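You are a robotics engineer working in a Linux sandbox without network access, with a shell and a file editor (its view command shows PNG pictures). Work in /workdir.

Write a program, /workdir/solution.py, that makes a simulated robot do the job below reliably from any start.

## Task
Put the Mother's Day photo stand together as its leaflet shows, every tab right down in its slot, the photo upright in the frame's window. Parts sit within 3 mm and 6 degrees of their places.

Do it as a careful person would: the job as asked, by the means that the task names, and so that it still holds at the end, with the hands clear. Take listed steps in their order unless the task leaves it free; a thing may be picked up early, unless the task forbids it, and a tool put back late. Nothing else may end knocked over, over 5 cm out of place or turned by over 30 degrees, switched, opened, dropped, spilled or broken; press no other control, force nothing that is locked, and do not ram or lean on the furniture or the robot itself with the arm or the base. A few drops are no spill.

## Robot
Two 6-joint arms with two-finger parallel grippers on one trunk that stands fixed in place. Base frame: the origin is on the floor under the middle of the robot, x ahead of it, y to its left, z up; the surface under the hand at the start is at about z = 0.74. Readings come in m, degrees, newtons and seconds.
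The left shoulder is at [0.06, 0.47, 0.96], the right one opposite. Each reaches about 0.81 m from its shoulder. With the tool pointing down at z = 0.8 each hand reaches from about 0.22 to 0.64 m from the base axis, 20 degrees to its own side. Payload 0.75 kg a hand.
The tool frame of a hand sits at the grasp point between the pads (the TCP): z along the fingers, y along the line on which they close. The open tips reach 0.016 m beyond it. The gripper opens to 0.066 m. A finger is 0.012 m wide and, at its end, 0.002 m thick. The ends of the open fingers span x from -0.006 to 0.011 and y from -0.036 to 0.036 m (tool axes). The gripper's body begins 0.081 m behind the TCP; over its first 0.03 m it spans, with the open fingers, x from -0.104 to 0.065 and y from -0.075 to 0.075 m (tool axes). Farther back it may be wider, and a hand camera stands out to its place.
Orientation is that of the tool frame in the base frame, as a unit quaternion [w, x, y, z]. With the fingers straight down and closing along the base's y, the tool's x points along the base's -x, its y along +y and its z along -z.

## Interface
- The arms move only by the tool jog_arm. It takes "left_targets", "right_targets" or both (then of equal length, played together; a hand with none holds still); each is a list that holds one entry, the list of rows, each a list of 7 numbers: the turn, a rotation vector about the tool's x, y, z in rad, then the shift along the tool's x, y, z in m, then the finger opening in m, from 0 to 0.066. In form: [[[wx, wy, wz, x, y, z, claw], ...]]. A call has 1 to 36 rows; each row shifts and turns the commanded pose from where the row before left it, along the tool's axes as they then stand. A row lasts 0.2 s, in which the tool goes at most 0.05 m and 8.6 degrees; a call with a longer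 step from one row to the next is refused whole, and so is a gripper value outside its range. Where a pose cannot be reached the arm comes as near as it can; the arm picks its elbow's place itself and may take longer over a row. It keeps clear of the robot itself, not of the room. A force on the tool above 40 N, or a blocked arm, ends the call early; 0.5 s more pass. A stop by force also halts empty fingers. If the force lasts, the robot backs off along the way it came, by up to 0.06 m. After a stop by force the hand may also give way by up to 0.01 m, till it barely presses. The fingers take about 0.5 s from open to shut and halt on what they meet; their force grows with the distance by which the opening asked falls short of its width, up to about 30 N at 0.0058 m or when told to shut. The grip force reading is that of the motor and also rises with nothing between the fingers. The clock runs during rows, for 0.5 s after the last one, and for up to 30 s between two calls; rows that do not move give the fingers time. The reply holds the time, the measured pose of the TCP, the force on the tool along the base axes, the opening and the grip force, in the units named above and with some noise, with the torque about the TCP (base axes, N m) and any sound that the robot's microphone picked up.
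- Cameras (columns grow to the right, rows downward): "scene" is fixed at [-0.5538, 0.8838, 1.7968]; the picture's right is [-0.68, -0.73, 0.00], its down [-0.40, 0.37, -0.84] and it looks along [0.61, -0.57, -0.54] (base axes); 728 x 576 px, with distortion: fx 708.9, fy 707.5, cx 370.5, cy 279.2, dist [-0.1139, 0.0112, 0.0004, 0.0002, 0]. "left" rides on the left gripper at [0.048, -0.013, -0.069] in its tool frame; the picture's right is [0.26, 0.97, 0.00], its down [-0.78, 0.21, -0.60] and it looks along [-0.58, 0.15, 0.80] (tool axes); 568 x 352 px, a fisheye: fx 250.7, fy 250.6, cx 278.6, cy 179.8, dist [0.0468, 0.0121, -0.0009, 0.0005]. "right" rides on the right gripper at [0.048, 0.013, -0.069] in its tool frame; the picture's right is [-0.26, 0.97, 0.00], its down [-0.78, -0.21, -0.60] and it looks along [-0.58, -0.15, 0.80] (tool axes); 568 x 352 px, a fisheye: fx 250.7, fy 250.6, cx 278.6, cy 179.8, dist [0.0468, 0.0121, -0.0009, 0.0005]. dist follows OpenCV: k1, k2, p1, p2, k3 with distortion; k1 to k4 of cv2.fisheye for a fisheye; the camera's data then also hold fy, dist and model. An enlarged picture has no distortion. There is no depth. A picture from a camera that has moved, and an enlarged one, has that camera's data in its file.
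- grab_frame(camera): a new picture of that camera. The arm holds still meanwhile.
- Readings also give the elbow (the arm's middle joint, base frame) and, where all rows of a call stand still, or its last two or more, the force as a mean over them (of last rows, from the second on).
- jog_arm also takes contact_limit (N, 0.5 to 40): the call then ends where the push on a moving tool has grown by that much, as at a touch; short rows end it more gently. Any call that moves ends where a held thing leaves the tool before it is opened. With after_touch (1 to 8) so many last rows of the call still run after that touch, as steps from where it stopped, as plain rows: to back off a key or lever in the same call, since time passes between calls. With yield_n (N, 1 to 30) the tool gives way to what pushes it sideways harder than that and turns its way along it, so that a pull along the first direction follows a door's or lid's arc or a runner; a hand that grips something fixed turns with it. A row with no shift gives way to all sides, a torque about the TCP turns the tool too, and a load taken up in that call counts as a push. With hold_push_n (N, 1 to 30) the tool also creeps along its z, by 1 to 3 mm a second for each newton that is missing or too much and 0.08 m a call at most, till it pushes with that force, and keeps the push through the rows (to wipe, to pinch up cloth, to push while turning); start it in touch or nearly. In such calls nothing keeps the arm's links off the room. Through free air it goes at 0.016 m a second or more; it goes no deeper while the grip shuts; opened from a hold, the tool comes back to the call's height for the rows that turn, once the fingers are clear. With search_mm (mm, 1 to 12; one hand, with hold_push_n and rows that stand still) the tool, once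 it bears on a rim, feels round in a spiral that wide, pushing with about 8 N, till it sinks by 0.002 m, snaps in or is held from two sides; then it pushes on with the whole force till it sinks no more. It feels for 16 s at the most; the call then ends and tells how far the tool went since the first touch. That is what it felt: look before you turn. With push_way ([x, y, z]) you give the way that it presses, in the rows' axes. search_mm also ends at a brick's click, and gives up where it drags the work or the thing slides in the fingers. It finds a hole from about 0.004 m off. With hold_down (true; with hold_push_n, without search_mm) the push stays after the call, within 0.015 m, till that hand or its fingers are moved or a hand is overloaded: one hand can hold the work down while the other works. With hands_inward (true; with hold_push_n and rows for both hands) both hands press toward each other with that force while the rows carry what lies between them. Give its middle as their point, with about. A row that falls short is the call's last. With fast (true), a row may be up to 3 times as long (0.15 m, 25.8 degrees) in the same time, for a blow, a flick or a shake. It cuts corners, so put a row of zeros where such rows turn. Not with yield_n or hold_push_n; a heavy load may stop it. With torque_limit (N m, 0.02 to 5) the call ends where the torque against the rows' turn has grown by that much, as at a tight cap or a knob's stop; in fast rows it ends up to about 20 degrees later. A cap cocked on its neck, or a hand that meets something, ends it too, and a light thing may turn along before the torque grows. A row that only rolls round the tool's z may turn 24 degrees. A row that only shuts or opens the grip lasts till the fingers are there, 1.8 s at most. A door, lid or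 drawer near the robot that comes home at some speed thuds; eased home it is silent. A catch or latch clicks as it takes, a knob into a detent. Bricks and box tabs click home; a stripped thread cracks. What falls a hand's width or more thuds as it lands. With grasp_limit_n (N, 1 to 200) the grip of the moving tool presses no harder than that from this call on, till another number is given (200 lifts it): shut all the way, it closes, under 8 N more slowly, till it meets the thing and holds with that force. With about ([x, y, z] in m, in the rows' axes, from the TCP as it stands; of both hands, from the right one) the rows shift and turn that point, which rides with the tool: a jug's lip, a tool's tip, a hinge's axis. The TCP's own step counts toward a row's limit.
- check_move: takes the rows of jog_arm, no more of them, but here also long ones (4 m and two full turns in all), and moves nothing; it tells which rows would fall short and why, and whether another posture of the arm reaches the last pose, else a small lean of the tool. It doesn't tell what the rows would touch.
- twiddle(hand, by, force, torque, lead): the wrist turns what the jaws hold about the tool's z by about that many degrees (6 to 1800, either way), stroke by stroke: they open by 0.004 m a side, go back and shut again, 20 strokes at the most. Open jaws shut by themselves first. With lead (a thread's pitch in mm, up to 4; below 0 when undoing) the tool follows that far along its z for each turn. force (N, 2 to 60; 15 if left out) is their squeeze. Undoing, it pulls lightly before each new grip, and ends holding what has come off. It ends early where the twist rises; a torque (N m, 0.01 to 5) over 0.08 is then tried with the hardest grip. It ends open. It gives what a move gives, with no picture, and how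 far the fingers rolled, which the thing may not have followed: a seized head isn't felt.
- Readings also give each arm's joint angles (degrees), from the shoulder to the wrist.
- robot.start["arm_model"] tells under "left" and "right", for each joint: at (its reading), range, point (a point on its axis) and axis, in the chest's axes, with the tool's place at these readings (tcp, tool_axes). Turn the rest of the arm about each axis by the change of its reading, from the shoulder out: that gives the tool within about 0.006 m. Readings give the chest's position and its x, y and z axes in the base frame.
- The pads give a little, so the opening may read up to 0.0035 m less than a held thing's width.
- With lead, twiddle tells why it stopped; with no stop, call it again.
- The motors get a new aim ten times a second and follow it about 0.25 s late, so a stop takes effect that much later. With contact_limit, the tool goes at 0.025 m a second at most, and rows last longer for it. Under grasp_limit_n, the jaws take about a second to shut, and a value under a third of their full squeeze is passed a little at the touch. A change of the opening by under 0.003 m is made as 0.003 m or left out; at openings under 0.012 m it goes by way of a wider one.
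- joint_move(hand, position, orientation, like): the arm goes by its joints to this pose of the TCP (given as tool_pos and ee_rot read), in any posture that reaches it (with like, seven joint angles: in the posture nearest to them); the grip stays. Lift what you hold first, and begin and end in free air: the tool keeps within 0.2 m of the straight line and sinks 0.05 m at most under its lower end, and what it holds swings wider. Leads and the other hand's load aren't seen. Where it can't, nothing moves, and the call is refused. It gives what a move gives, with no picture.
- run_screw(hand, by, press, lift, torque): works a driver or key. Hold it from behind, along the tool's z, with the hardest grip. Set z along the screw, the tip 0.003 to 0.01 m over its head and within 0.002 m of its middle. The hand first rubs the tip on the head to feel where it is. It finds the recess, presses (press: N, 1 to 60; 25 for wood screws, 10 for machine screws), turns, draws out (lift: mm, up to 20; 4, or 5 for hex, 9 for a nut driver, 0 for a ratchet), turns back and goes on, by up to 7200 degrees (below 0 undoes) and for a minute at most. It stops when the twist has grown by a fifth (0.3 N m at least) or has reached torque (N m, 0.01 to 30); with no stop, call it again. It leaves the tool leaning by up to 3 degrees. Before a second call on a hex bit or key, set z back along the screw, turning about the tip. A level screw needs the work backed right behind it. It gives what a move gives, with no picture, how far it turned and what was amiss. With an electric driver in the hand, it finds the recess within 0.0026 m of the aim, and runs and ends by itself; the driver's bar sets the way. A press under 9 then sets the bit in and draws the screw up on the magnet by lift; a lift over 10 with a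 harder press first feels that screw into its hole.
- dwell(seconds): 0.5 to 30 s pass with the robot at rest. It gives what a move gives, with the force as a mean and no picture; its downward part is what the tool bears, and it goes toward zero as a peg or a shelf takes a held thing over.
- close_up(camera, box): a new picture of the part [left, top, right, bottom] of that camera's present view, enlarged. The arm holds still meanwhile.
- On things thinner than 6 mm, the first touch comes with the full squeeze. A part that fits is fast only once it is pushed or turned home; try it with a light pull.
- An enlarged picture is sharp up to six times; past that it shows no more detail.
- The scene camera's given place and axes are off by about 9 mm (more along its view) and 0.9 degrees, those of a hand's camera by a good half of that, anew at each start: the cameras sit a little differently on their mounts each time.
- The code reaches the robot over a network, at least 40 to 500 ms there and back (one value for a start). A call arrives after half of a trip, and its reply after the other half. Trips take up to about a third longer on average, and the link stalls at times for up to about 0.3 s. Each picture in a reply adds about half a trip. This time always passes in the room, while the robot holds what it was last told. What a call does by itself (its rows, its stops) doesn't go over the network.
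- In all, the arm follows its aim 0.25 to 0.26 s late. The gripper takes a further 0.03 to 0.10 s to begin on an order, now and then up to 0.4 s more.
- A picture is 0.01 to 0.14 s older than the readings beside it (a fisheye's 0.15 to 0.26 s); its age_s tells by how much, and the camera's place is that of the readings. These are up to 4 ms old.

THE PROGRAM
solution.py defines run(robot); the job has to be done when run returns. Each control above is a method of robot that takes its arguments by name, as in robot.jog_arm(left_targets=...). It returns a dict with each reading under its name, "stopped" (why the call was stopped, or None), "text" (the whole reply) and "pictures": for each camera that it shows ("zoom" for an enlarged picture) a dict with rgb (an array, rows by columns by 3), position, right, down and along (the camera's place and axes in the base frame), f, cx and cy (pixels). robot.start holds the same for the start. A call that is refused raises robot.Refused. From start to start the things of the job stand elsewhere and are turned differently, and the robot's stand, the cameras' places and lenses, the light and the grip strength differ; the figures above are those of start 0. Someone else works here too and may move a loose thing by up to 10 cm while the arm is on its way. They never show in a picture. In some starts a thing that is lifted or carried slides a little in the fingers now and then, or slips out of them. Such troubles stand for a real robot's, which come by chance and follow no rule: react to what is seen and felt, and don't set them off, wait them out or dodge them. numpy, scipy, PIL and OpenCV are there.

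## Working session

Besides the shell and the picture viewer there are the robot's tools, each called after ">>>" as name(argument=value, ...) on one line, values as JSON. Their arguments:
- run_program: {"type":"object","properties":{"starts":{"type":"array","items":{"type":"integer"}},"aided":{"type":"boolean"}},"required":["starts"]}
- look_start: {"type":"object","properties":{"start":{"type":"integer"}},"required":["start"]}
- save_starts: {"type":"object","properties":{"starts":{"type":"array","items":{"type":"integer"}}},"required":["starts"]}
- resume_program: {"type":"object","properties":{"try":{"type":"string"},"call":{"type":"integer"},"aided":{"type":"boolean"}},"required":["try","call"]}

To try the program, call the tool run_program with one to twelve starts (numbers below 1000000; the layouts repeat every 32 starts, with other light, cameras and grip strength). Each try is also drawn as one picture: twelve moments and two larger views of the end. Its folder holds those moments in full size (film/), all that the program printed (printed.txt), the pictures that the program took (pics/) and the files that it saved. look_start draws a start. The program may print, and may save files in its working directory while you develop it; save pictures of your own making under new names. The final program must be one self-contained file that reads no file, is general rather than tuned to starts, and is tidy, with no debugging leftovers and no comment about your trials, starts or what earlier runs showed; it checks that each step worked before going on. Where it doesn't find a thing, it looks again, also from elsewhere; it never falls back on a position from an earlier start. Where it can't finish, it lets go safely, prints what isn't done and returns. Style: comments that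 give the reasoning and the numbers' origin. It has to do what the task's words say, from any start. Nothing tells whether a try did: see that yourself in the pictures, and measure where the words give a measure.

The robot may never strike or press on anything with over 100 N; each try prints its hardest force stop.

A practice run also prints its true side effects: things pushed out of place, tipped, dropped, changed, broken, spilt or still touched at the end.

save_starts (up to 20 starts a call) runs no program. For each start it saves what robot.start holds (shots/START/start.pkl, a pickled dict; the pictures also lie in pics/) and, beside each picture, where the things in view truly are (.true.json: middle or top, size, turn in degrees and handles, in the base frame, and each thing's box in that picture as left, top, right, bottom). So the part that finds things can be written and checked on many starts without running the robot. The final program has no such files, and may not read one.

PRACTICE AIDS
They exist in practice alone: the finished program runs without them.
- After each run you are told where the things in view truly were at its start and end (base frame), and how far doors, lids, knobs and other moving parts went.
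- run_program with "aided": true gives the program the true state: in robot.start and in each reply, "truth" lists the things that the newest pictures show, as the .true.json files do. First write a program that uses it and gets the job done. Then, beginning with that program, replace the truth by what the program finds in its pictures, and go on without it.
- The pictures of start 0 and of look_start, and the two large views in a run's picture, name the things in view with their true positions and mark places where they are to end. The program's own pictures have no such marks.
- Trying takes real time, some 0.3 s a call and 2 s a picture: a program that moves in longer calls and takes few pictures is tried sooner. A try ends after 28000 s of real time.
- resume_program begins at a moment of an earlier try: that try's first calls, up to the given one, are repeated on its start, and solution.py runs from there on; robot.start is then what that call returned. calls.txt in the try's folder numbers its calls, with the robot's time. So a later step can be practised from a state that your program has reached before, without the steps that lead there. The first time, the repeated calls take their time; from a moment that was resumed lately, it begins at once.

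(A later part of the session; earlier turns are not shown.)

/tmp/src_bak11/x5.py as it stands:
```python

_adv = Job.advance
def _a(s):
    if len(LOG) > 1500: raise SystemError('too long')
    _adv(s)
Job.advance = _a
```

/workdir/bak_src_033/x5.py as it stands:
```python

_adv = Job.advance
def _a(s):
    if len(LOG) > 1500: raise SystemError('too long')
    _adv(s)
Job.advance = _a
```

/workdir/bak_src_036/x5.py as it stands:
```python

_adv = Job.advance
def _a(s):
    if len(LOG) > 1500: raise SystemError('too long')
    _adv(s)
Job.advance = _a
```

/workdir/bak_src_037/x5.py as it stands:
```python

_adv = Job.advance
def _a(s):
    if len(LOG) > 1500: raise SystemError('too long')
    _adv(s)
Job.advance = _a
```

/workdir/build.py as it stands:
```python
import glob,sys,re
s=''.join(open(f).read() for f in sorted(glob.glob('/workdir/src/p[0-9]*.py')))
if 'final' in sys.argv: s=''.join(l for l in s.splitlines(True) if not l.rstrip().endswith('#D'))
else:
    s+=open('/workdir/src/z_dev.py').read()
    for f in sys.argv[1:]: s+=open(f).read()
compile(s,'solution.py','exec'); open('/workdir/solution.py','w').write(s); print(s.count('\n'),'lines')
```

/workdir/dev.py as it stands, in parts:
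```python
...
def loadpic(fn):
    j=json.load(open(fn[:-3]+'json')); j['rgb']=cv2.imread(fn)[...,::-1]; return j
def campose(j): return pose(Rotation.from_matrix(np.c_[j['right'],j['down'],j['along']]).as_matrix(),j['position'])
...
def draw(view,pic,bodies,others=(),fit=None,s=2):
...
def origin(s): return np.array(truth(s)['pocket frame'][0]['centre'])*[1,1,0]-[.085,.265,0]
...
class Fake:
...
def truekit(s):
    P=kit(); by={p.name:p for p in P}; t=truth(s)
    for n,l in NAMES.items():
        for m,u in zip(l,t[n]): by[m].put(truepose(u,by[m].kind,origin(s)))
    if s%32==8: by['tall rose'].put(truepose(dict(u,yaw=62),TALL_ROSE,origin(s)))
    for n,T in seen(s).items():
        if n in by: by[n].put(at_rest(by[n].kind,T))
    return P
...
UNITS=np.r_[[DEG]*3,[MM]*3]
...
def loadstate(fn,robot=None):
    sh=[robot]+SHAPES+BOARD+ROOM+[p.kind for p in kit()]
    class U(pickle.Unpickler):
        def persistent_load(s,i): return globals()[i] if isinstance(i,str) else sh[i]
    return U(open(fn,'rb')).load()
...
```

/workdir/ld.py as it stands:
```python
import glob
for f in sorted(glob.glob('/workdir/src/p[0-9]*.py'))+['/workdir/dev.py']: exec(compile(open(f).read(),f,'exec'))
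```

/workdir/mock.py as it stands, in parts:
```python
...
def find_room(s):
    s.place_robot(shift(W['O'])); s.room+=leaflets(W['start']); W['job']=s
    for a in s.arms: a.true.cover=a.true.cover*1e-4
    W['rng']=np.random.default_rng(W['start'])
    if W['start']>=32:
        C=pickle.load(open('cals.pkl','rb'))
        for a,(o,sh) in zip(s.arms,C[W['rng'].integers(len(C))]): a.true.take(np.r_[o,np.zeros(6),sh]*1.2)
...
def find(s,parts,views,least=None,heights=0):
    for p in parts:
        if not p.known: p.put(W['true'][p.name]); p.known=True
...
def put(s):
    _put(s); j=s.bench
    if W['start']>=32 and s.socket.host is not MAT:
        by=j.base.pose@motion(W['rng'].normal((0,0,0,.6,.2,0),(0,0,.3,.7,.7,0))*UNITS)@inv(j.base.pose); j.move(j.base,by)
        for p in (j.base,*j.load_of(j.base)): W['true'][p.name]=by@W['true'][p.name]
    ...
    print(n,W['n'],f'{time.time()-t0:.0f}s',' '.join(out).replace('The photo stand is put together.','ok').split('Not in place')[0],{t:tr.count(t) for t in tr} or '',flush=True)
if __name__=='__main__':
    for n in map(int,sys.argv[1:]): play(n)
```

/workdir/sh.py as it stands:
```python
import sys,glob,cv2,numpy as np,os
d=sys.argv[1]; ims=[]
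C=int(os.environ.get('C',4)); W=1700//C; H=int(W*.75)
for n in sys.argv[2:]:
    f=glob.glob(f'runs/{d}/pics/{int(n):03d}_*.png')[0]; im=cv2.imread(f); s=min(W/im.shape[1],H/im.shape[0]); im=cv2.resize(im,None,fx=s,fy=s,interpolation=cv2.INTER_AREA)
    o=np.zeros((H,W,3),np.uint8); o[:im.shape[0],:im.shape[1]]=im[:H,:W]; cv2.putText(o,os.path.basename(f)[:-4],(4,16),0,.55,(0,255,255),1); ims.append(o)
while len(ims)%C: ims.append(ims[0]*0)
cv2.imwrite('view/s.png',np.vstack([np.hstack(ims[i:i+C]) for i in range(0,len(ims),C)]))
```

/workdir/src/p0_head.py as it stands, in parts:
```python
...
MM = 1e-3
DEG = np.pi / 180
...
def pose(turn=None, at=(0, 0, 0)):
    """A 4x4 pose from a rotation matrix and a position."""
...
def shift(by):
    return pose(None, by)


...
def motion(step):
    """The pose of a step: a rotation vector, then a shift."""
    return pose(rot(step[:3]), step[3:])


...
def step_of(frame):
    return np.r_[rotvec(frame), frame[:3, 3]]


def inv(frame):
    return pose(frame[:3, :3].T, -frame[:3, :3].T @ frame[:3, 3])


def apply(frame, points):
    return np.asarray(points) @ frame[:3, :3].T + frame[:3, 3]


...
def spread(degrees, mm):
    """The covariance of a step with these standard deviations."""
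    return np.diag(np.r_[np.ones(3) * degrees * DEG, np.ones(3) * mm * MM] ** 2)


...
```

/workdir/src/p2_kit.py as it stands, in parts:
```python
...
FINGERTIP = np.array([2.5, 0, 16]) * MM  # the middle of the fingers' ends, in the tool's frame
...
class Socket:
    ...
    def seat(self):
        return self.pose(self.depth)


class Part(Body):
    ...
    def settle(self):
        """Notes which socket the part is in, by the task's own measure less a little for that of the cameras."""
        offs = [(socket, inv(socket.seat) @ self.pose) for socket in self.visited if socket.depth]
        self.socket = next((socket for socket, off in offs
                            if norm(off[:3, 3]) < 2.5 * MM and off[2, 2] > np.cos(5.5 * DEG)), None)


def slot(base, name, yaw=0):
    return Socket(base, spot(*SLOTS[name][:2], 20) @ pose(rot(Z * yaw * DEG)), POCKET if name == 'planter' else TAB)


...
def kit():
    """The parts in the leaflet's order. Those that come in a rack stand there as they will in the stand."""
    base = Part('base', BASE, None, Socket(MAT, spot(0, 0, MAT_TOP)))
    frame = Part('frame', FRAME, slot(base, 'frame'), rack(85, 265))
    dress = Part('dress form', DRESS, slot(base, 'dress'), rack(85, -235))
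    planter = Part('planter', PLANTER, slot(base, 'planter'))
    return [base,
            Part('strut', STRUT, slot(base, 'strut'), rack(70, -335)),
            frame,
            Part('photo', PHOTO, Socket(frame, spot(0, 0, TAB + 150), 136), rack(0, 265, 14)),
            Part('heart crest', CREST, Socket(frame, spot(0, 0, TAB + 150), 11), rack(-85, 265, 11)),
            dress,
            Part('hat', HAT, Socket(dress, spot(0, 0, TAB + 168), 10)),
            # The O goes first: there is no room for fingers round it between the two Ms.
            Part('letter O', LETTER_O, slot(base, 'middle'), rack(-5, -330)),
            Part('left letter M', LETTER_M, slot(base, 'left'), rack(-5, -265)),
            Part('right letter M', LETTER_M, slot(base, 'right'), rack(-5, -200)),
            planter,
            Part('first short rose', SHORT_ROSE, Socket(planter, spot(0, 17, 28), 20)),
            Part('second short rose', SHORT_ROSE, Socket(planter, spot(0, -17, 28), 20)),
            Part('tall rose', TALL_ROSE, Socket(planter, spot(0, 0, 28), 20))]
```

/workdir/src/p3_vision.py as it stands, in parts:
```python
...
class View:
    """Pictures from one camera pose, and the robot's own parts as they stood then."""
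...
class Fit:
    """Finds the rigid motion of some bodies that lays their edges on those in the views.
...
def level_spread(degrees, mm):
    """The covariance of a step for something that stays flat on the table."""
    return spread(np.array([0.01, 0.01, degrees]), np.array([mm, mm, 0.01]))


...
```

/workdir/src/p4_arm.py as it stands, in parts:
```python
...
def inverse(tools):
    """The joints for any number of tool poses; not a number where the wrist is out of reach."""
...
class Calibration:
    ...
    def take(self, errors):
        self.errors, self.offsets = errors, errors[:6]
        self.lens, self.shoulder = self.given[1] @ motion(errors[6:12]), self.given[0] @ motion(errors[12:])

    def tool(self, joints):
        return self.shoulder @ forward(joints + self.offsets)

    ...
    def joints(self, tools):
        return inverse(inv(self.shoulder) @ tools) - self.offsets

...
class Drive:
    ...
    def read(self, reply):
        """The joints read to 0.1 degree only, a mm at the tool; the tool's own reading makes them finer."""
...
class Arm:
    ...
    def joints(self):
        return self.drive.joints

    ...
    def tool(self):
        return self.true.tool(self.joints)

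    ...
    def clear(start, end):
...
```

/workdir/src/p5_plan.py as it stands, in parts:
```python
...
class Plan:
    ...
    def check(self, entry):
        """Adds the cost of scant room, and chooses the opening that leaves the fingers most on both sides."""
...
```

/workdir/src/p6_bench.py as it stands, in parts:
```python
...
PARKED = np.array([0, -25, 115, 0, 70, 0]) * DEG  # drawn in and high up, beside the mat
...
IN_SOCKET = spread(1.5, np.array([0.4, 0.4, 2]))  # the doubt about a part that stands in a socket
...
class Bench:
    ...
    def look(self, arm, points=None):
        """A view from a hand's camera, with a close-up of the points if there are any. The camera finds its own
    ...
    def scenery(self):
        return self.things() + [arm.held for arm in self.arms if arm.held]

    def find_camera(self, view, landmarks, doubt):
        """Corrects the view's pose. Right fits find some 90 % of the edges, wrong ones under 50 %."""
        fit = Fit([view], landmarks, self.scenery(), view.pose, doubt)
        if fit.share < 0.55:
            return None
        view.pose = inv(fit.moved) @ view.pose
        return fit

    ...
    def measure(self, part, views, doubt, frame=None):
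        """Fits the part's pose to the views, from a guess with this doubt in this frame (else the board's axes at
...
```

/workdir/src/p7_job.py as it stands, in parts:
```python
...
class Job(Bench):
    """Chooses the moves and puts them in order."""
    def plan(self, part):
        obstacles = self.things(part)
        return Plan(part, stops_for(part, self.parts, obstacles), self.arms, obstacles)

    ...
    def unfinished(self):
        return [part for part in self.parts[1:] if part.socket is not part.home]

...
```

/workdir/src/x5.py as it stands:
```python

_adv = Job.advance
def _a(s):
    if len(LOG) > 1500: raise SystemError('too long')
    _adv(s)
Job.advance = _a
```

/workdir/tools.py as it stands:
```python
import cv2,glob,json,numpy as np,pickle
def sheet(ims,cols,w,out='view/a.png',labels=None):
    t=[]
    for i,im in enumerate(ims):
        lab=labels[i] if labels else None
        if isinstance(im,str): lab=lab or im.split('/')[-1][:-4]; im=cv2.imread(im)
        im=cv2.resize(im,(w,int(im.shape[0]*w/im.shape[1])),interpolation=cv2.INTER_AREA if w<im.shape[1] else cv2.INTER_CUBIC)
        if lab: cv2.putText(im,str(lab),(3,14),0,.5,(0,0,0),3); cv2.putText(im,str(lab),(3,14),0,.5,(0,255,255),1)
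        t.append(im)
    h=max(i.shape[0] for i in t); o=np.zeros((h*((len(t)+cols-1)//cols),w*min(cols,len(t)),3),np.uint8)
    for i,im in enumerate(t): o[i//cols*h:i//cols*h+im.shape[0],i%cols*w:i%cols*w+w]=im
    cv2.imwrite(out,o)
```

```bash
cd /workdir; ls runs/037_start207/pics | grep png | tail -n 85 | tr '\n' ' '; awk '$1>=365 && $1<=425 {printf "%s %s %s; ", $1,$2,substr($4,1,1)}' runs/037_start207/calls.txt
```

```text
327_left.png 328_zoom.png 337_left.png 338_zoom.png 341_left.png 342_zoom.png 346_left.png 347_zoom.png 350_left.png 351_zoom.png 354_left.png 355_zoom.png 362_right.png 372_left.png 373_zoom.png 375_left.png 376_zoom.png 380_left.png 381_zoom.png 384_left.png 385_zoom.png 393_left.png 395_zoom.png 397_left.png 398_zoom.png 403_right.png 414_left.png 415_zoom.png 418_left.png 419_zoom.png 427_left.png 428_zoom.png 430_left.png 431_zoom.png 439_right.png 449_left.png 450_zoom.png 454_left.png 455_zoom.png 464_left.png 465_zoom.png 469_left.png 470_zoom.png 474_right.png 475_zoom.png 477_right.png 478_zoom.png 480_right.png 481_zoom.png 483_right.png 484_zoom.png 488_right.png 489_zoom.png 491_right.png 492_zoom.png 494_right.png 495_zoom.png 497_right.png 498_zoom.png 500_right.png 501_zoom.png 503_right.png 504_zoom.png 507_right.png 508_zoom.png 510_right.png 511_zoom.png 513_right.png 514_zoom.png 517_right.png 518_zoom.png 521_right.png 522_zoom.png 524_right.png 525_zoom.png 527_right.png 528_zoom.png 531_right.png 532_zoom.png 534_right.png 535_zoom.png 537_right.png 538_zoom.png 541_right.png 542_zoom.png 365 1088.0 j; 366 1088.2 g; 367 1088.6 c; 368 1097.0 j; 369 1102.7 j; 370 1102.8 g; 371 1103.1 c; 372 1105.3 j; 373 1107.4 j; 374 1108.9 j; 375 1110.2 j; 376 1111.3 j; 377 1113.0 j; 378 1116.2 j; 379 1116.4 g; 380 1116.8 c; 381 1122.5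 j; 382 1122.7 g; 383 1123.0 c; 384 1132.5 j; 385 1133.4 j; 386 1134.5 j; 387 1135.6 j; 388 1143.6 j; 389 1145.3 j; 390 1145.5 g; 391 1147.1 j; 392 1148.6 j; 393 1150.3 j; 394 1152.0 j; 395 1154.9 j; 396 1162.9 j; 397 1168.0 j; 398 1169.6 j; 399 1176.7 j; 400 1176.9 g; 401 1177.3 c; 402 1186.3 j; 403 1194.3 j; 404 1195.2 j; 405 1195.3 g; 406 1195.7 c; 407 1198.2 j; 408 1199.9 j; 409 1201.3 j; 410 1202.4 j; 411 1203.5 j; 412 1205.3 j; 413 1208.6 j; 414 1208.8 g; 415 1209.2 c; 416 1217.6 j; 417 1225.5 j; 418 1229.8 j; 419 1230.0 g; 420 1230.3 c; 421 1241.7 j; 422 1245.7 j; 423 1247.9 j; 424 1248.1 g; 425 1248.4 c; 
```

```bash
cd /workdir; cat > k18.py <<'E'
import sys
src=open('mock.py').read().split("if __name__")[0]; exec(src)
C=pickle.load(open('cals.pkl','rb')); print(len(C))
def state(n,upto):
    W.clear(); W.update(n=0,start=n,O=origin(n),held={},true={p.name:p.pose for p in truekit(n)}); r=Fake(n%32); r.Refused=ZeroDivisionError
    j=Job(r); j.find_room(); j.find(j.parts,[])
    for p in j.parts[1:upto]: p.put(p.home.seat); p.socket=p.home
    return j
if __name__=='__main__':
    n=int(sys.argv[1]); j=state(n,8); O,M=j.parts[7:9]; so=slot(j.base,'right'); M.socket=so; M.put(so.seat)
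    rng=np.random.default_rng(1)
    pl=j.plan(M); print(pl.cost)
    for g,grip in enumerate(M.kind.grips):
        for a in 0,1:
            if np.isfinite(pl.costs[0,0,g,a]+pl.costs[1,0,g,a]):
                for e in (0,0,g,a),(1,0,g,a):
                    if e not in pl.stations: pl.check(e)
                if np.isfinite(pl.costs[0,0,g,a]+pl.costs[1,0,g,a]): print(a,g,grip.width,grip.tool[:3,2],apply(grip.tool,FINGERTIP)/MM,pl.costs[:2,0,g,a],j.arms[a].true.joints(pl.tools[0,0,g])/DEG)
    out=[]
    for c in C:
        for a,(o,sh) in zip(j.arms,c): a.true.take(np.r_[o,np.zeros(6),sh]*1.2)
        out.append(j.plan(M).cost)
    print('cal',np.sort(out))
    for a in j.arms: a.true.take(np.zeros(18))
    out=[]
    for i in range(30):
        for p in O,M: p.put(p.socket.seat@motion(rng.normal(0,(1,1,1,.3,.3,.3))*UNITS))
        out.append(j.plan(M).cost)
    print('pose',np.sort(out))
E
export OMP_NUM_THREADS=1; python3 k18.py 207
```

```text
44
2.3916487229396095
0 128 0.032 [ 0.87  0.   -0.5 ] [ 3.46  0.   38.  ] [2.64 2.53] [ -66.08   54.88   72.75   86.75   54.45 -116.4 ]
0 130 0.032 [ 0.79  0.   -0.61] [ 3.17  0.   37.56] [2.09 1.98] [ -64.57   53.3    70.75   75.47   51.68 -105.78]
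0 131 0.032 [ 0.79  0.   -0.61] [ 3.17  0.   37.56] [2.09 1.98] [-64.86  53.52  71.2   75.92  51.65  73.29]
0 132 0.032 [ 0.71  0.   -0.71] [ 2.83  0.   37.17] [1.89 1.77] [-62.83  52.6   67.56  63.02  51.07 -93.89]
0 133 0.032 [ 0.71  0.   -0.71] [ 2.83  0.   37.17] [1.89 1.77] [-63.16  52.66  68.23  63.51  50.89  85.1 ]
0 134 0.032 [ 0.61  0.   -0.79] [ 2.44  0.   36.83] [1.71 1.57] [-60.93  52.88  63.08  50.47  52.96 -81.94]
0 135 0.032 [ 0.61  0.   -0.79] [ 2.44  0.   36.83] [1.7  1.56] [-61.28  52.75  63.99  50.94  52.59  97.07]
0 137 0.032 [ 0.5   0.   -0.87] [ 2.    0.   36.54] [1.49 1.3 ] [-59.28  53.94  58.32  39.34  56.82 107.95]
0 139 0.032 [ 0.38  0.   -0.92] [ 1.53  0.   36.3 ] [1.35 1.04] [-57.22  56.42  50.82  29.38  63.43 116.97]
cal [2.22 2.22 2.23 2.23 2.23 2.23 2.23 2.23 2.24 2.25 2.25 2.26 2.26 2.26 2.27 2.27 2.27 2.27 2.28 2.28 2.28 2.28 2.29 2.29 2.3  2.3  2.3  2.3  2.31 2.31 2.31 2.31 2.31
 2.31 2.32 2.33 2.33 2.34 2.34 2.34 2.34 2.35 2.39 2.41]
pose [2.05 2.13 2.14 2.15 2.16 2.19 2.22 2.25 2.33 2.35 2.35 2.38 2.42 2.43 2.44 2.48 2.48 2.51 2.52 2.55 2.6  2.79 2.8  2.87 2.9  2.9  2.99 3.22 3.33 3.43]
```

```bash
cd /workdir; python3 sh.py 037_start207 428 431 450 455 465 470 475 478
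```

```text
(no output)
```

View /workdir/view/s.png

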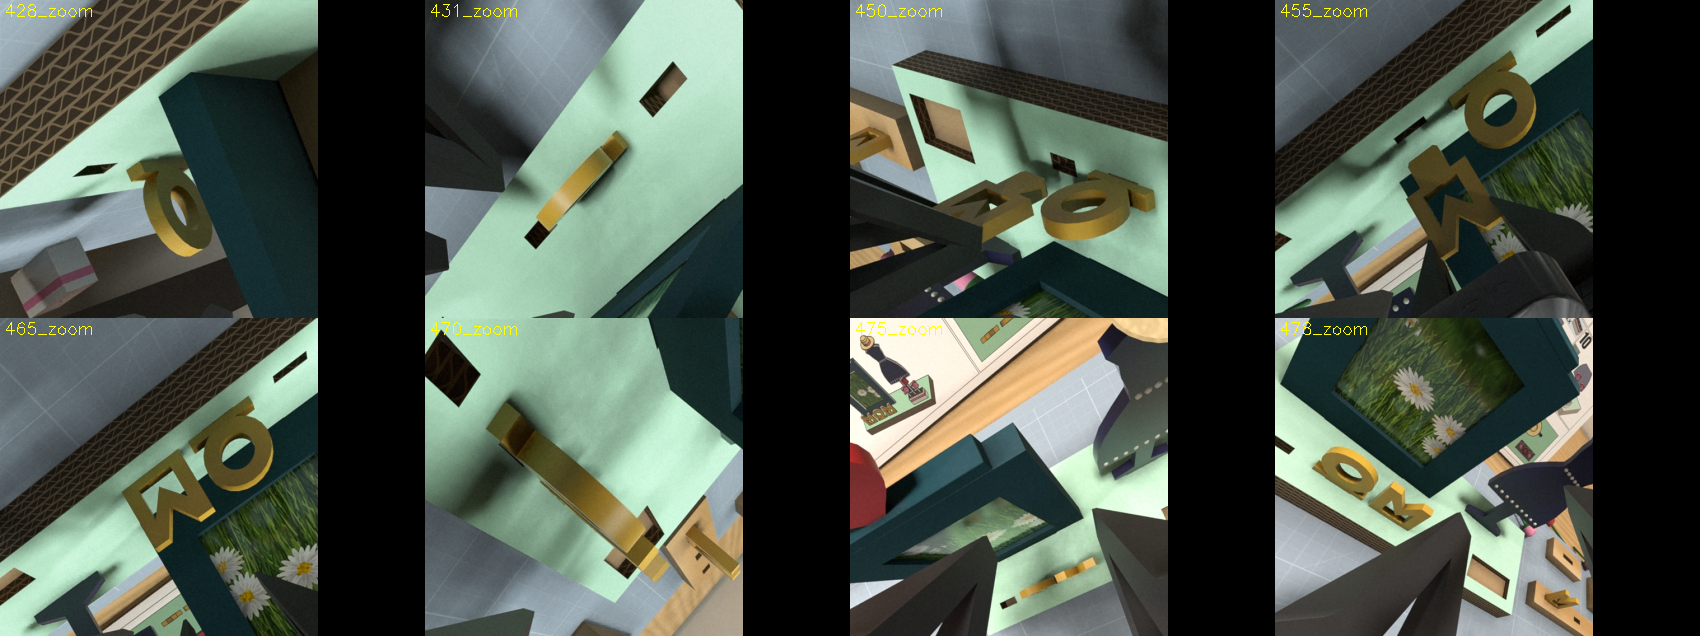

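```bash
cd /workdir; python3 build.py src/x5.py
```

```text
2272 lines
```

>>> run_program(starts=[207], aided=true)

```text
start 207: the program ran to its end; ended at 2298 s after 815 calls; force stops 0; side effects: none; picture: runs/041_start207/film.png
truly, at the start (base frame, m): pocket frame middle [0.587, 0.259, 0.831], turned -90.0 degrees; mounted photo middle [0.504, 0.259, 0.81], turned -90.0 degrees; heart crest middle [0.417, 0.259, 0.779], turned -90.0 degrees; sloping strut middle [0.571, -0.341, 0.799], turned -90.0 degrees; navy dress form middle [0.587, -0.241, 0.84], turned -90.0 degrees; little sun hat middle [0.401, 0.06, 0.757], turned -53.0 degrees; letter m middle [0.497, -0.206, 0.772], turned -90.0 degrees; letter o middle [0.497, -0.336, 0.773], turned -90.0 degrees; letter m middle [0.497, -0.271, 0.772], turned -90.0 degrees; matchbox planter middle [0.302, -0.07, 0.763], turned -162.0 degrees; short paper rose middle [0.593, -0.128, 0.758], turned -34.0 degrees; short paper rose middle [0.635, -0.304, 0.753], turned -60.0 degrees; tall paper rose middle [0.641, -0.227, 0.746], turned -28.0 degrees; photo stand project board middle [0.462, -0.006, 0.753], turned -90.0 degrees; slotted base middle [0.502, -0.006, 0.759], turned -90.0 degrees; photo stand leaflet middle [0.767, 0.072, 0.873], turned -85.0 degrees
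truly, at the end (base frame, m): pocket frame middle [0.511, 0.05, 0.838], turned -90.0 degrees; mounted photo middle [0.511, 0.051, 0.845], turned -90.0 degrees; heart crest middle [0.511, 0.049, 0.935], turned -90.0 degrees; sloping strut middle [0.536, 0.05, 0.805], turned -91.0 degrees; navy dress form middle [0.524, -0.065, 0.847], turned -91.0 degrees; little sun hat middle [0.524, -0.065, 0.935], turned -68.0 degrees; letter m middle [0.468, 0.015, 0.779], turned -90.0 degrees; letter o middle [0.468, 0.052, 0.779], turned -90.0 degrees; letter m middle [0.468, 0.089, 0.779], turned -91.0 degrees; matchbox planter middle [0.471, -0.091, 0.777], turned 89.0 degrees; short paper rose middle [0.47, -0.108, 0.797], turned 74.0 degrees; short paper rose middle [0.47, -0.074, 0.797], turned 149.0 degrees; tall paper rose middle [0.469, -0.09, 0.808], turned -62.0 degrees; cardboard base middle [0.602, 0.482, 0.745], turned 107.0 degrees
The photo stand is put together.
815 calls 2801 s, cpu 186
```

```bash
cd /workdir; ls keep keep/037_start207/pics | head -8; cat keep/037_start207/pics/465_zoom.json; echo; cat keep/037_start207/pics/464_left.json; echo; sed -n 1,250p src/p3_vision.py
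```

```text
keep:
037_start207
037_start208

keep/037_start207/pics:
000_left.json
000_left.png
000_right.json
{"position": [0.1445, 0.0407, 0.9224], "right": [0.2577, 0.8525, 0.4549], "down": [-0.0321, -0.463, 0.8858], "along": [0.9657, -0.2429, -0.092], "f": 1239.8, "cx": 275.9, "cy": 863.3, "age_s": 0.165}
{"position": [0.1445, 0.0407, 0.9224], "right": [0.2577, 0.8525, 0.4549], "down": [-0.0321, -0.463, 0.8858], "along": [0.9657, -0.2429, -0.092], "f": 250.7, "cx": 278.6, "cy": 179.8, "fy": 250.6, "dist": [0.0468, 0.0121, -0.0009, 0.0005], "model": "fisheye", "age_s": 0.173}

# ---------------------------------------------------------------- vision

def tone(rgb, floor=10):
    """Brightness and two hue ratios as logarithms, so that exposure and colour cast only add to them. The floor
    keeps the grain of dark pixels from swinging them."""
    red, green, blue = np.moveaxis(np.log(np.asarray(rgb, np.float32) + floor), -1, 0)
    return np.stack([(red + green + blue) / 3, red - green, blue - green], -1)


TONES = tone(list(COLOURS.values()))


def mismatch(tones, paint):
    """How unlike the paint the tones are, as a sum of squared deviations. Shade changes brightness much
    and hue little."""
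    slack = 0.045 + 0.13 * np.abs(TONES[paint]) + 0.04 * (TONES[paint][..., :1] < 4.3)
    slack[..., 0] = 0.6
    return (((tones - TONES[paint]) / slack) ** 2).sum(-1)


class Picture:
    """An image with its lens."""

    def __init__(self, data):
        self.rgb = np.asarray(data['rgb'], np.float32)
        self.focal = np.array([data['f'], data.get('fy', data['f'])])
        self.centre = np.array([data['cx'], data['cy']])
        self.size = np.array(self.rgb.shape[1::-1])
        self.model = data.get('model')
        self.tint = np.zeros(3, np.float32)
        # The lens as a table from the angle off the axis to the radius in the image.
        self.angles = np.linspace(0, 1.5 if self.model != 'radial' else 0.9, 3000)
        self.radii = self.angles if self.model == 'fisheye' else np.tan(self.angles)
        if self.model:
            terms = data['dist'][:4 if self.model == 'fisheye' else 2]
            self.radii = self.radii * np.polyval([*terms[::-1], 1], self.radii ** 2)

    def project(self, points):
        off = norm(points[..., :2]) + 1e-12
        radius = np.interp(np.arctan2(off, points[..., 2]), self.angles, self.radii, right=50)
        return points[..., :2] * (radius / off)[..., None] * self.focal + self.centre

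    def rays(self, pixels):
        flat = (pixels - self.centre) / self.focal
        angle = np.interp(norm(flat), self.radii, self.angles)[..., None]
        return np.concatenate([unit(flat) * np.sin(angle), np.cos(angle)], -1)

    def shows(self, pixels, border=3):
        inside = ((pixels > border) & (pixels < self.size - 1 - border)).all(-1)
        if self.model == 'fisheye':  # black outside a circle of about 280 px
            inside &= norm(pixels - self.centre) < 278 - border
        return inside

    def box_round(self, points):
        """The square for a close-up of the points, or None if they don't show. A sixth of the width is the
        smallest that still adds detail."""
        pixels = self.project(points)
        pixels = pixels[self.shows(pixels)]
        if not len(pixels):
            return None
        half = np.clip(np.ptp(pixels, axis=0).max() / 2 + 8, self.size[0] / 12, 110)
        middle = ((pixels.min(0) + pixels.max(0)) / 2).clip(half, self.size - half)
        return [int(value) for value in (*(middle - half), *(middle + half))]

    def sample(self, pixels):
        return cv2.remap(self.rgb, pixels.astype(np.float32), None, cv2.INTER_CUBIC,
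                         borderMode=cv2.BORDER_REPLICATE).clip(0, 255)

    def grid(self, step):
        return np.stack(np.meshgrid(*[np.arange(step // 2, n, step) for n in self.size]), -1).astype(float)


class View:
    """Pictures from one camera pose, and the robot's own parts as they stood then."""

    def __init__(self, pictures, at, robot_parts=()):
        self.pictures, self.pose, self.robot_parts = pictures, at, list(robot_parts)

    def moved(self, by):
        return View(self.pictures, by @ self.pose,
                    [Body(body.name, body.shape, by @ body.pose) for body in self.robot_parts])

    def cast(self, picture, pixels, bodies):
        return cast(list(bodies) + self.robot_parts, self.pose[:3, 3],
                    picture.rays(pixels.reshape(-1, 2)) @ self.pose[:3, :3].T)

    def balance(self, bodies):
        """Takes each picture's exposure and colour cast from the large, known surfaces."""
        for picture in self.pictures:
            pixels = picture.grid(16)
            paint = self.cast(picture, pixels, bodies)[1]
            known = np.isin(paint, [PAINT['mat'], PAINT['table']]) & picture.shows(pixels).ravel()
            if known.sum() > 30:
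                picture.tint = np.median((tone(picture.sample(pixels)).reshape(-1, 3) - TONES[paint])[known], 0)
            else:
                picture.tint = self.pictures[0].tint


class Edges:
    """The edge points of some bodies that a picture should show, and how well the picture matches each of
    them at every offset across its edge."""

    def __init__(self, view, picture, targets, others, reach, spacing):
        self.view, self.picture, self.reach = view, picture, reach
        self.points, self.along, self.owner = self.outline(targets)
        self.keep(picture.shows(self.pixels()), 'points', 'along', 'owner')
        self.start = self.pixels()
        ahead = picture.project(apply(inv(view.pose), self.points + self.along * 1e-4))
        self.across = unit(ahead - self.start)[:, ::-1] * (1, -1)
        self.paints = np.zeros((len(self.points), 2), int)
        self.score = np.zeros((len(self.points), 2 * reach + 1))
        self.offset = self.score.copy()
        if len(self.points):
            self.thin_out(spacing)
            self.keep_visible(list(targets) + [body for body in others if body not in targets])
        if len(self.points):
            self.match()

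    def keep(self, which, *names):
        for name in names or ('points', 'along', 'owner', 'start', 'across', 'paints', 'score', 'offset'):
            setattr(self, name, getattr(self, name)[which])

    def pixels(self, moved=np.eye(4)):
        return self.picture.project(apply(inv(self.view.pose) @ moved, self.points))

    def outline(self, targets):
        """Silhouette edges, and creases that face the camera."""
        points, along, owner = [], [], []
        for index, body in enumerate(targets):
            at, way, one, two = body.shape.marks.transpose(1, 0, 2)
            sight = apply(inv(body.pose), self.view.pose[:3, 3]) - at
            front = (one * sight).sum(1) > 0, (two * sight).sum(1) > 0
            shown = (front[0] != front[1]) | (front[0] & ((one * two).sum(1) < 0.6))
            points.append(apply(body.pose, at[shown]))
            along.append(way[shown] @ body.pose[:3, :3].T)
            owner += [index] * shown.sum()
        return np.vstack(points), np.vstack(along), np.array(owner, int)

    def thin_out(self, spacing):
        """One point for each stretch of an edge; edges that coincide in the picture count once."""
        steep = np.abs(self.across[:, 0]) > 0.707
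        far = norm(self.points - self.view.pose[:3, 3])
        line = (np.cross(self.points, self.along) * np.sign(self.along @ (3.1, 1.7, 1))[:, None] / (0.5 * MM))
        cells = np.c_[np.where(steep, self.start[:, 1], self.start[:, 0]) // spacing, line.round(), steep]
        order = np.argsort(far)
        self.keep(order[np.unique(cells[order], axis=0, return_index=True)[1]])

    def keep_visible(self, bodies):
        """Looks just past each point on both sides: an edge shows where the two sides differ, nothing hides
        the point, and no other edge runs so close that the two blur into one."""
        steps = np.array([-2.5, -0.6, 0.6, 2.5])[:, None, None]
        depth, paint, normal, _ = (found.reshape(4, len(self.points), *found.shape[1:]) for found in
                                   self.view.cast(self.picture, self.start + steps * self.across, bodies))
        far = norm(self.points - self.view.pose[:3, 3])
        slack = 0.7 * MM + 3 * far / self.picture.focal[0]
        bent = (normal[:-1] * normal[1:]).sum(-1) < 0.6
        differ = (paint[1] != paint[2]) | bent[1]
        exposed = (depth[1:3].min(0) > far - 3 * slack) & (np.abs(depth[1:3] - far).min(0) < slack)
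        alone = (paint[0] == paint[1]) & (paint[2] == paint[3])
        self.paints = paint[1:3].T
        self.keep(differ & exposed & alone)

    def profiles(self):
        """The colours along a line across each edge, averaged over a few pixels along the edge."""
        offsets = np.arange(-self.reach - 3, self.reach + 4)
        line = self.start[:, None] + offsets[:, None] * self.across[:, None]
        ahead = self.across[:, None, ::-1] * (1, -1)
        rgb = np.mean([self.picture.sample(line + step * ahead) for step in (-2, -1, 0, 1, 2)], 0)
        return rgb, self.picture.shows(line[:, 3:-3], 2)

    def match(self):
        rgb, shown = self.profiles()
        slope = norm(rgb[:, 3:-1] - rgb[:, 1:-3])
        contrast = norm(rgb[:, 4:-2] - rgb[:, 2:-4]) / (norm(rgb[:, 3:-3]) + 60)
        tones = tone((rgb[:, 1:] + rgb[:, :-1]) / 2) - self.picture.tint
        score = shown * contrast ** 2 / (contrast ** 2 + 0.05 ** 2)
        for side, paint in zip((tones[:, :-5], tones[:, 5:]), self.paints.T[..., None]):
            allowed = np.where(paint == PAINT['gold'], 50, 10)  # gold mirrors what is round it
            score *= np.where(paint > 0, 1 / (1 + (mismatch(side, paint) / allowed) ** 2), 0.8)
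        # Only the slope's peaks count; a parabola places them between the pixels.
        before, here, after = slope[:, :-2], slope[:, 1:-1], slope[:, 2:]
        self.score = score * ((here > before) & (here >= after))
        between = (after - before) / (2 * np.maximum(2 * here - before - after, 1e-9))
        self.offset = np.arange(-self.reach, self.reach + 1) + between.clip(-0.5, 0.5)

    def shifts(self, moved):
        return ((self.pixels(moved) - self.start) * self.across).sum(1)

    def slopes(self, frame, step):
        """How far each point has gone across its edge after a step in the frame, and the derivative of that."""
        moves = [frame @ motion(step + nudge) @ inv(frame) for nudge in np.r_[np.zeros((1, 6)), np.eye(6) * 1e-5]]
        shifts = np.array([self.shifts(moved) for moved in moves])
        return shifts[0], (shifts[1:] - shifts[0]).T / 1e-5


class Fit:
    """Finds the rigid motion of some bodies that lays their edges on those in the views.

    The motion is sought as a step in `frame` with the covariance `prior`. Afterwards `moved` is that motion
    in the board's frame, `info` the inverse covariance that the pictures alone give the step, and `share`
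    the part of the expected edge points that was found."""

    def __init__(self, views, targets, others, frame, prior, spacing=7):
        self.views, self.targets, self.others, self.frame = views, targets, others, frame
        self.spacing, self.prior = spacing, prior
        self.step, self.info = np.zeros(6), np.zeros((6, 6))
        self.share, self.count, self.found = 0.0, 0, 0.0
        for doubt, widths in ((1, (3, 2, 1.2)), (0, (1.5, 1, 0.7, 0.7))):
            self.gather(doubt)
            if self.count < 8:
                break
            if doubt:
                self.search()
            for width in widths:
                self.refine(width)

    @property
    def moved(self):
        return self.frame @ motion(self.step) @ inv(self.frame)

    def gather(self, doubt):
        """Collects the edges at the present step, looking as far to their sides as the prior asks."""
        self.origin = self.step.copy()
        targets = [Body(body.name, body.shape, self.moved @ body.pose) for body in self.targets]
        others = [body for body in self.others if body not in self.targets]
        sigma = np.sqrt(np.diag(self.prior))
        self.edges = []
        for view in self.views:
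            nearest = min(self.targets, key=lambda body: norm(body.pose[:3, 3] - view.pose[:3, 3]))
            far = max(norm(nearest.pose[:3, 3] - view.pose[:3, 3]), 0.08)
            lever = min(norm(apply(nearest.pose, nearest.shape.corners) - self.frame[:3, 3]).max() / far, 1)
            angle = 2.5 * np.hypot(sigma[:3].max() * lever, sigma[3:].max() / min(far, 0.2))
            for picture in view.pictures:
                reach = int(min(4 + doubt * angle * picture.focal[0], 70))
                self.edges.append(Edges(view, picture, targets, others, reach, self.spacing))
        self.edges = [edges for edges in self.edges if len(edges.points)]
        self.count = sum(len(edges.points) for edges in self.edges)

    def slopes(self, edges):
        """The edges were gathered at the step `origin`; this is how they lie at the present one."""
        return edges.slopes(self.frame @ motion(self.origin), step_of(inv(motion(self.origin)) @ motion(self.step)))

    def search(self):
        """Draws steps from the prior, keeps those that match best and draws again round them, ever closer.
        This gets past neighbouring edges, at which a mere descent would stop."""
        random = np.random.default_rng(0)
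        stride = self.count // 350 + 1
        slopes = [self.slopes(edges)[1][::stride] for edges in self.edges]
        root = np.linalg.cholesky(self.prior)
```

```bash
cd /workdir; cat dev.py | cut -c1-220; ls runs | tail -n 50 | tr '\n' ' '
```

```text
from tools import *
import time,os
np.set_printoptions(precision=2,suppress=True,linewidth=170)
def loadpic(fn):
    j=json.load(open(fn[:-3]+'json')); j['rgb']=cv2.imread(fn)[...,::-1]; return j
def campose(j): return pose(Rotation.from_matrix(np.c_[j['right'],j['down'],j['along']]).as_matrix(),j['position'])
def picgroups(run):
    out=[]
    for fn in sorted(glob.glob(run+'/pics/*.png'),key=lambda f:int(f.split('/')[-1].split('_')[0])):
        if 'scene' in fn or '/000_' in fn: continue
        if 'zoom' in fn: out[-1][1].append(loadpic(fn))
        else: out.append((fn.split('_')[-1][:-4],[loadpic(fn)]))
    return out
def draw(view,pic,bodies,others=(),fit=None,s=2):
    im=cv2.resize(pic.rgb[...,::-1].astype(np.uint8),None,fx=s,fy=s,interpolation=cv2.INTER_CUBIC)
    if fit is None:
        e=Edges(view,pic,bodies,others,2,3)
        for p in e.start: cv2.circle(im,tuple(((p+.5)*s*16-8).astype(int).tolist()),10,(255,0,255),-1,cv2.LINE_AA,4)
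    else:
      for e in fit.edges:
        if e.picture is pic:
            for p,h in zip(e.start+fit.slopes(e)[0][:,None]*e.across,e.hit): cv2.circle(im,tuple(((p+.5)*s*16-8).astype(int).tolist()),12*s,(255,80,0) if h else (0,0,255),-1,cv2.LINE_AA,4)
    return im
def ortho(view,o,u,v,ur,vr,ppm,grid=10,gain=1):
    a,b=np.meshgrid(np.arange(ur[0]*ppm,ur[1]*ppm)/ppm,np.arange(vr[1]*ppm,vr[0]*ppm,-1)/ppm)
    P=apply(inv(view.pose),(np.array(o)+a[...,None]*np.array(u)+b[...,None]*np.array(v))/1000); out=np.zeros(a.shape+(3,),np.uint8)
    for c in view.pictures:
        p=c.project(P); m=c.shows(p,1); out[m]=((c.sample(p)[...,::-1]/255)**(1/gain)*255)[m]
    if grid:
        ov=out.copy()
        for g in range(-1000,1000,grid):
            cv2.line(ov,(int((g-ur[0])*ppm),0),(int((g-ur[0])*ppm),9999),(255,0,255),1); cv2.line(ov,(0,int((vr[1]-g)*ppm)),(9999,int((vr[1]-g)*ppm)),(255,0,255),1)
        out=cv2.addWeighted(out,.7,ov,.3,0)
        for g in range(-1000,1000,grid):
            for col,w in (((0,0,0),2),((0,255,255),1)):
                cv2.putText(out,str(g),(int((g-ur[0])*ppm)-8,10),0,.35,col,w); cv2.putText(out,str(g),(0,int((vr[1]-g)*ppm)+4),0,.35,col,w)
    return out
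def truth(s):
    out={}
    for f in glob.glob(f'/workdir/shots/{s%32}/pics/*.true.json'):
        for t in json.load(open(f))['things']:
            if t['centre'] not in [u['centre'] for u in out.get(t['name'],[])]: out.setdefault(t['name'],[]).append(t)
    return out
def origin(s): return np.array(truth(s)['pocket frame'][0]['centre'])*[1,1,0]-[.085,.265,0]
def startof(s): return pickle.load(open(f'/workdir/shots/{s}/start.pkl','rb'))
class Fake:
    def __init__(s,n): s.start=startof(n)
def truepose(t,kind,O):
    c=np.array(t['centre'])-O; y=t['yaw']*DEG
    if kind in(SHORT_ROSE,TALL_ROSE): R=rot(Z*(y-np.pi/2))@rot(Y*t['tilt']*DEG)
    elif kind is PLANTER: R=rot(Z*(y+np.pi/2))@rot(Y*t['tilt']*DEG*(t['tilt']>60))
    else: R=np.eye(3)
    return pose(R,c-R@kind.middle)
def why(pl,place,n=12):
    """list IK-feasible entries at a place with the limiting pair"""
    pl.rc=getattr(pl,'rc',None) if hasattr(pl,'rc') else np.stack([pl.reach_costs(a) for a in pl.arms],-1); c=pl.rc[place]; out=[]
    for i in np.argsort(c.ravel())[:n]:
        t,g,a=np.unravel_index(i,c.shape)
        if not np.isfinite(c[t,g,a]): break
        T=pl.tools[place,t,g]; gr=pl.kind.grips[g]; arm=pl.arms[a]; q=arm.true.joints(T)
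        m=min((clearance([b],[o]),b.name,o.name) for b in arm.bodies(q,gr.width+.006) for o in pl.obstacles[place]+[Body('part',pl.kind.shape,pl.places[place]@pl.kind.turns[t])])
        out.append(f"  {arm.side[0]} g{g} w{gr.width*1000:.0f} z{T[:3,2]} x{T[:3,0]} c{c[t,g,a]:.1f} {m[0]*1000:.1f} {m[1]}/{m[2]}")
    print('\n'.join(out))
NAMES={'little sun hat':['hat'],'matchbox planter':['planter'],'short paper rose':['first short rose','second short rose'],'tall paper rose':['tall rose']}
def truekit(s):
    P=kit(); by={p.name:p for p in P}; t=truth(s)
    for n,l in NAMES.items():
        for m,u in zip(l,t[n]): by[m].put(truepose(u,by[m].kind,origin(s)))
    if s%32==8: by['tall rose'].put(truepose(dict(u,yaw=62),TALL_ROSE,origin(s)))
    for n,T in seen(s).items():
        if n in by: by[n].put(at_rest(by[n].kind,T))
    return P
def seen(s): return pickle.load(open(f'/workdir/seen/{s%32}.pkl','rb')) if os.path.exists(f'/workdir/seen/{s%32}.pkl') else {}
def leaflets(s): return [Body('leaflet',LEAFLET,T) for T in seen(s).get('leaflet',[spot(170,0,740)])]
def paint_tones(v,pic,bodies,step=2):
    px=pic.grid(step); paint=v.cast(pic,px,bodies)[1].reshape(px.shape[:2])*pic.shows(px); T=tone(pic.sample(px)); out={}
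    for n,i in PAINT.items():
        m=cv2.erode(np.uint8(paint==i),np.ones((3,3)))>0
        if i and m.sum()>5: out[n]=T[m]
    return out
SHAPES=[b.shape for b in BOARD+ROOM+kit()]+[LEAFLET,DECK,FINGER_END,FINGER_ROOT,PALM,FORE_LINK,UPPER_LINK]
UNITS=np.r_[[DEG]*3,[MM]*3]
class Run:
    def __init__(s,n):
        n,_,st=str(n).partition('.'); s.dir=sorted(glob.glob(f'/workdir/runs/{int(n):03d}_*'+('start'+st if st else '')))[0]; s.log,s.fits,s.moves=pickle.load(open(s.dir+'/log.pkl','rb'))
    def pic(s,i,tint=None):
        fs=[f for f in sorted(glob.glob(s.dir+'/pics/*.png'),key=lambda f:int(f.split('/')[-1].split('_')[0]))]
        ids=[k+1 for k,l in enumerate(s.log) if l[2]['pictures']]; f=[fs[len(fs)-len(ids)+ids.index(i)]] if i in ids and len(fs)>=len(ids) else []
        if not f: s.odd=getattr(s,'odd',None) or pickle.load(open(s.dir+'/odd.pkl','rb'))
        if not f and i not in s.odd: return None
        d=dict(list(s.log[i-1][2]['pictures'].values())[0]); d['rgb']=cv2.imread(f[0])[...,::-1] if f else cv2.imdecode(s.odd[i],1); p=Picture(d); p.id=i
        if tint is not None: p.tint=tint
        return p
    def args(s,k):
        f=s.fits[k]; B=lambda l:[Body(n,SHAPES[i],T) for n,i,T in l]
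        views=[View([p for p in (s.pic(*x) for x in ps) if p],T,B(rp)) for ps,T,rp in f['views']]
        return views,B(f['targets']),B(f['others']),f['frame'],f['prior']
    def fit(s,k): return Fit(*s.args(k),*s.fits[k]['a'],**s.fits[k]['k'])
    def show(s,k,zoom=False):
        f=s.fit(k); print(k,round(f.share,2),f.count,f.step/UNITS)
        return [draw(v,p,None,fit=f) for v in f.views for p in v.pictures if not(zoom and p.model)]
def loadstate(fn,robot=None):
    sh=[robot]+SHAPES+BOARD+ROOM+[p.kind for p in kit()]
    class U(pickle.Unpickler):
        def persistent_load(s,i): return globals()[i] if isinstance(i,str) else sh[i]
    return U(open(fn,'rb')).load()
def worst(bodies,obst): return sorted((round(clearance([b],[o],.05)*1000,1),b.name,o.name) for b in bodies for o in obst)[:3]
def partortho(r,k,vi,o,u,v,ur,vr,ppm,grid=5,gain=1.5):
    f=r.fit(k); w=f.views[vi].moved(inv(f.moved@f.targets[0].pose)); return ortho(w,o,u,v,ur,vr,ppm,grid,gain)
def survey_views(r):
    """views of the first looks of a run, at their fitted poses, and the truth seen then"""
    out={}
    for f in r.fits:
        if f['targets'][0][0]=='mat' and f['call']>0:
            ps,T,rp=f['views'][0]
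            if ps[0][0] not in out and len(out)==18: break
            out[ps[0][0]]=(ps[0],inv(f['frame']@motion(f['step'])@inv(f['frame']))@T,rp,f)
    V=[View([r.pic(*p)],T,[Body(n,SHAPES[i],B) for n,i,B in rp]) for p,T,rp,f in out.values()]
    tr={}
    for i in out:
        for t in r.log[i-1][2].get('truth') or []:
            tr[t['name']]=[u for u in tr.get(t['name'],[]) if norm(np.subtract(t['centre'],u['centre']))>.012]+[t]
    room=[Body(n,SHAPES[i],B) for n,i,B in list(out.values())[-1][3]['others'] if n in('table','wall','deck','leaflet')]
    return V,tr,room
def truejob(s,upto=0):
    j=Job(Fake(s)); j.place_robot(shift(origin(s))); j.room+=leaflets(s)
    for p,q in zip(j.parts,truekit(s)): p.put(q.pose); p.known=True
    for p in j.parts[1:upto]: p.put(p.home.seat); p.socket=p.home
    for a in j.arms: a.true.cover=a.true.cover*1e-4
    return j
def note(*a): print(*[round(x,2) if isinstance(x,float) else x for x in a])
033_start35 033_start36 033_start47 033_start48 033_start53 033_start55 033_start60 033_start61 033_start64 033_start71 033_start89 034_start34 034_start36 034_start71 035_start100 035_start101 035_start104 035_start105 035_start106 035_start109 035_start111 035_start118 035_start119 035_start122 035_start123 035_start96 036_start101 036_start106 036_start111 036_start112 036_start118 036_start122 036_start131 036_start137 036_start150 036_start96 037_start200 037_start201 037_start202 037_start203 037_start204 037_start205 037_start206 037_start207 037_start208 037_start209 038_start208 039_start208 040_start208 041_start207 
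```

```bash
cd /workdir; cat > k19.py <<'E'
exec(open('ld.py').read())
D='keep/037_start207'
class R:
    start=pickle.load(open('runs/041_start207/start.pkl','rb'))
    def grab_frame(s,camera): return {'pictures':{camera:s.cur[0]}}
    def close_up(s,camera,box): return {'pictures':{'zoom':s.cur[1]}}
r=R(); fs=sorted(glob.glob('runs/041_start207/state*.pkl'),key=lambda f:int(f.split('state')[-1][:-4]))
for f in fs:
    j=loadstate(f,r)
    if j.unfinished()[0].name=='letter O': break
arm=j.arms[0]; j.arms[1].drive.joints=PARKED
def view(n):
    r.cur=[loadpic(f'{D}/pics/{n}_left.png'),loadpic(f'{D}/pics/{n+1}_zoom.png')]
    arm.drive.joints=inverse(inv(shift(arm.drive.place))@campose(r.cur[0])@inv(arm.true.given[1]))
    return j.look(arm,apply(j.base.pose,[[-.035,.056,.03]]))
O,M=j.parts[7:9]; ims=[]
for part,so,ns in (O,O.home,(427,430)),(M,slot(j.base,'right'),(464,469)):
    part.visited.append(so); part.put(so.seat); part.settle()
    V=[view(n) for n in ns]
    print(j.measure(j.base,V,level_spread(1.5,3)),step_of(j.base.pose)/UNITS,[bool(j.find_camera(v,[j.base],spread(.03,2))) for v in V])
    close=[View(v.pictures[1:],v.pose,v.robot_parts) for v in V]
    print([bool(j.find_camera(v,[j.base],spread(.03,.3))) for v in close])
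    f=Fit(close,[part],j.scenery(),shift(part.pose[:3,3]),IN_SOCKET,spacing=5); print(f.share,f.count,f.step/UNITS,[(len(e.hit),e.hit.mean()) for e in f.edges])
    ims+=[draw(v,v.pictures[0],None,fit=f) for v in close]
    print(j.measure(part,close,IN_SOCKET),step_of(inv(so.seat)@part.pose)/UNITS); part.settle()
print(j.plan(M).cost); sheet(ims,4,425)
pickle.dump([p.pose for p in j.parts],open('/tmp/p207.pkl','wb'))
E
export OMP_NUM_THREADS=1; python3 k19.py; grep -n "def sheet" -A6 tools.py | cut -c1-200; grep -E "PLAN|seen|IN " runs/041_start207/notes.txt | sed -n '/letter O/,/planter/p' | cut -c1-160
```

```text
True [  0.01  -0.    -0.14   1.2   -0.22 749.01] [True, True]
[True, True]
0.972972972972973 185 [ 0.05  0.02 -0.18  0.24  0.09 -0.06] [(107, np.float64(0.9532710280373832)), (78, np.float64(1.0))]
True [ 0.05  0.02 -0.18  0.24  0.09 -0.06]
True [  0.01  -0.    -0.61   1.5   -5.34 749.02] [True, True]
[True, True]
0.9904761904761905 210 [-0.24 -0.02  0.33  0.23  0.15 -0.15] [(175, np.float64(1.0)), (35, np.float64(0.9428571428571428))]
True [-0.24 -0.02  0.33  0.23  0.15 -0.15]
2.2836933165943387
2:def sheet(ims,cols,w,out='view/a.png',labels=None):
3-    t=[]
4-    for i,im in enumerate(ims):
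5-        lab=labels[i] if labels else None
6-        if isinstance(im,str): lab=lab or im.split('/')[-1][:-4]; im=cv2.imread(im)
7-        im=cv2.resize(im,(w,int(im.shape[0]*w/im.shape[1])),interpolation=cv2.INTER_AREA if w<im.shape[1] else cv2.INTER_CUBIC)
8-        if lab: cv2.putText(im,str(lab),(3,14),0,.5,(0,0,0),3); cv2.putText(im,str(lab),(3,14),0,.5,(0,255,255),1)
[336] PLAN letter O 1.27 [('right', 0.0305, array([ 0.71,  0.09, -0.7 ]))]
[357] seen True True [ 0.42 -0.02  0.1  -0.22  0.5  10.05]
[367] seen True True [-0.3   0.13 -0.06 -0.66 -2.78 11.44]
[371] IN letter O 2
[380] seen True True [ -0.14  -0.02   0.09   0.25   0.11 -13.06]
[380] PLAN left letter M 6.85 [('right', 0.032, array([ 0.38,  0.  , -0.92])), ('left', 0.032, array([ 0.38,  0.  , -0.92]))]
[402] seen True True [ 0.09  0.67 -0.53 -0.35 -0.61  6.05]
[407] IN left letter M 1
[417] seen True True [ -0.08   0.29  -0.4    0.05  -0.2  -13.1 ]
[417] PLAN left letter M 2.28 [('left', 0.032, array([ 0.38,  0.  , -0.92]))]
[457] PLAN left letter M 2.87 [('left', 0.032, array([ 0.61,  0.  , -0.79]))]
[477] seen True True [-0.1  -0.39  0.37  0.53  0.75 13.  ]
[488] seen True True [-0.31  1.3   0.03 -0.95 -0.78 11.12]
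[492] IN left letter M 2
[501] seen True True [ -0.18   0.04   0.15   0.03   0.24 -13.34]
[501] PLAN right letter M 1.96 [('right', 0.032, array([ 0.61,  0.  , -0.79]))]
[524] seen True True [ 0.16  0.26 -0.11 -2.24  0.55  8.68]
[527] IN right letter M 1
[536] seen True True [ -0.05  -0.02   0.4    0.39   0.43 -13.02]
[548] PLAN planter 0.57 [('right', 0.054, array([-0.38,  0.  , -0.92]))]
```

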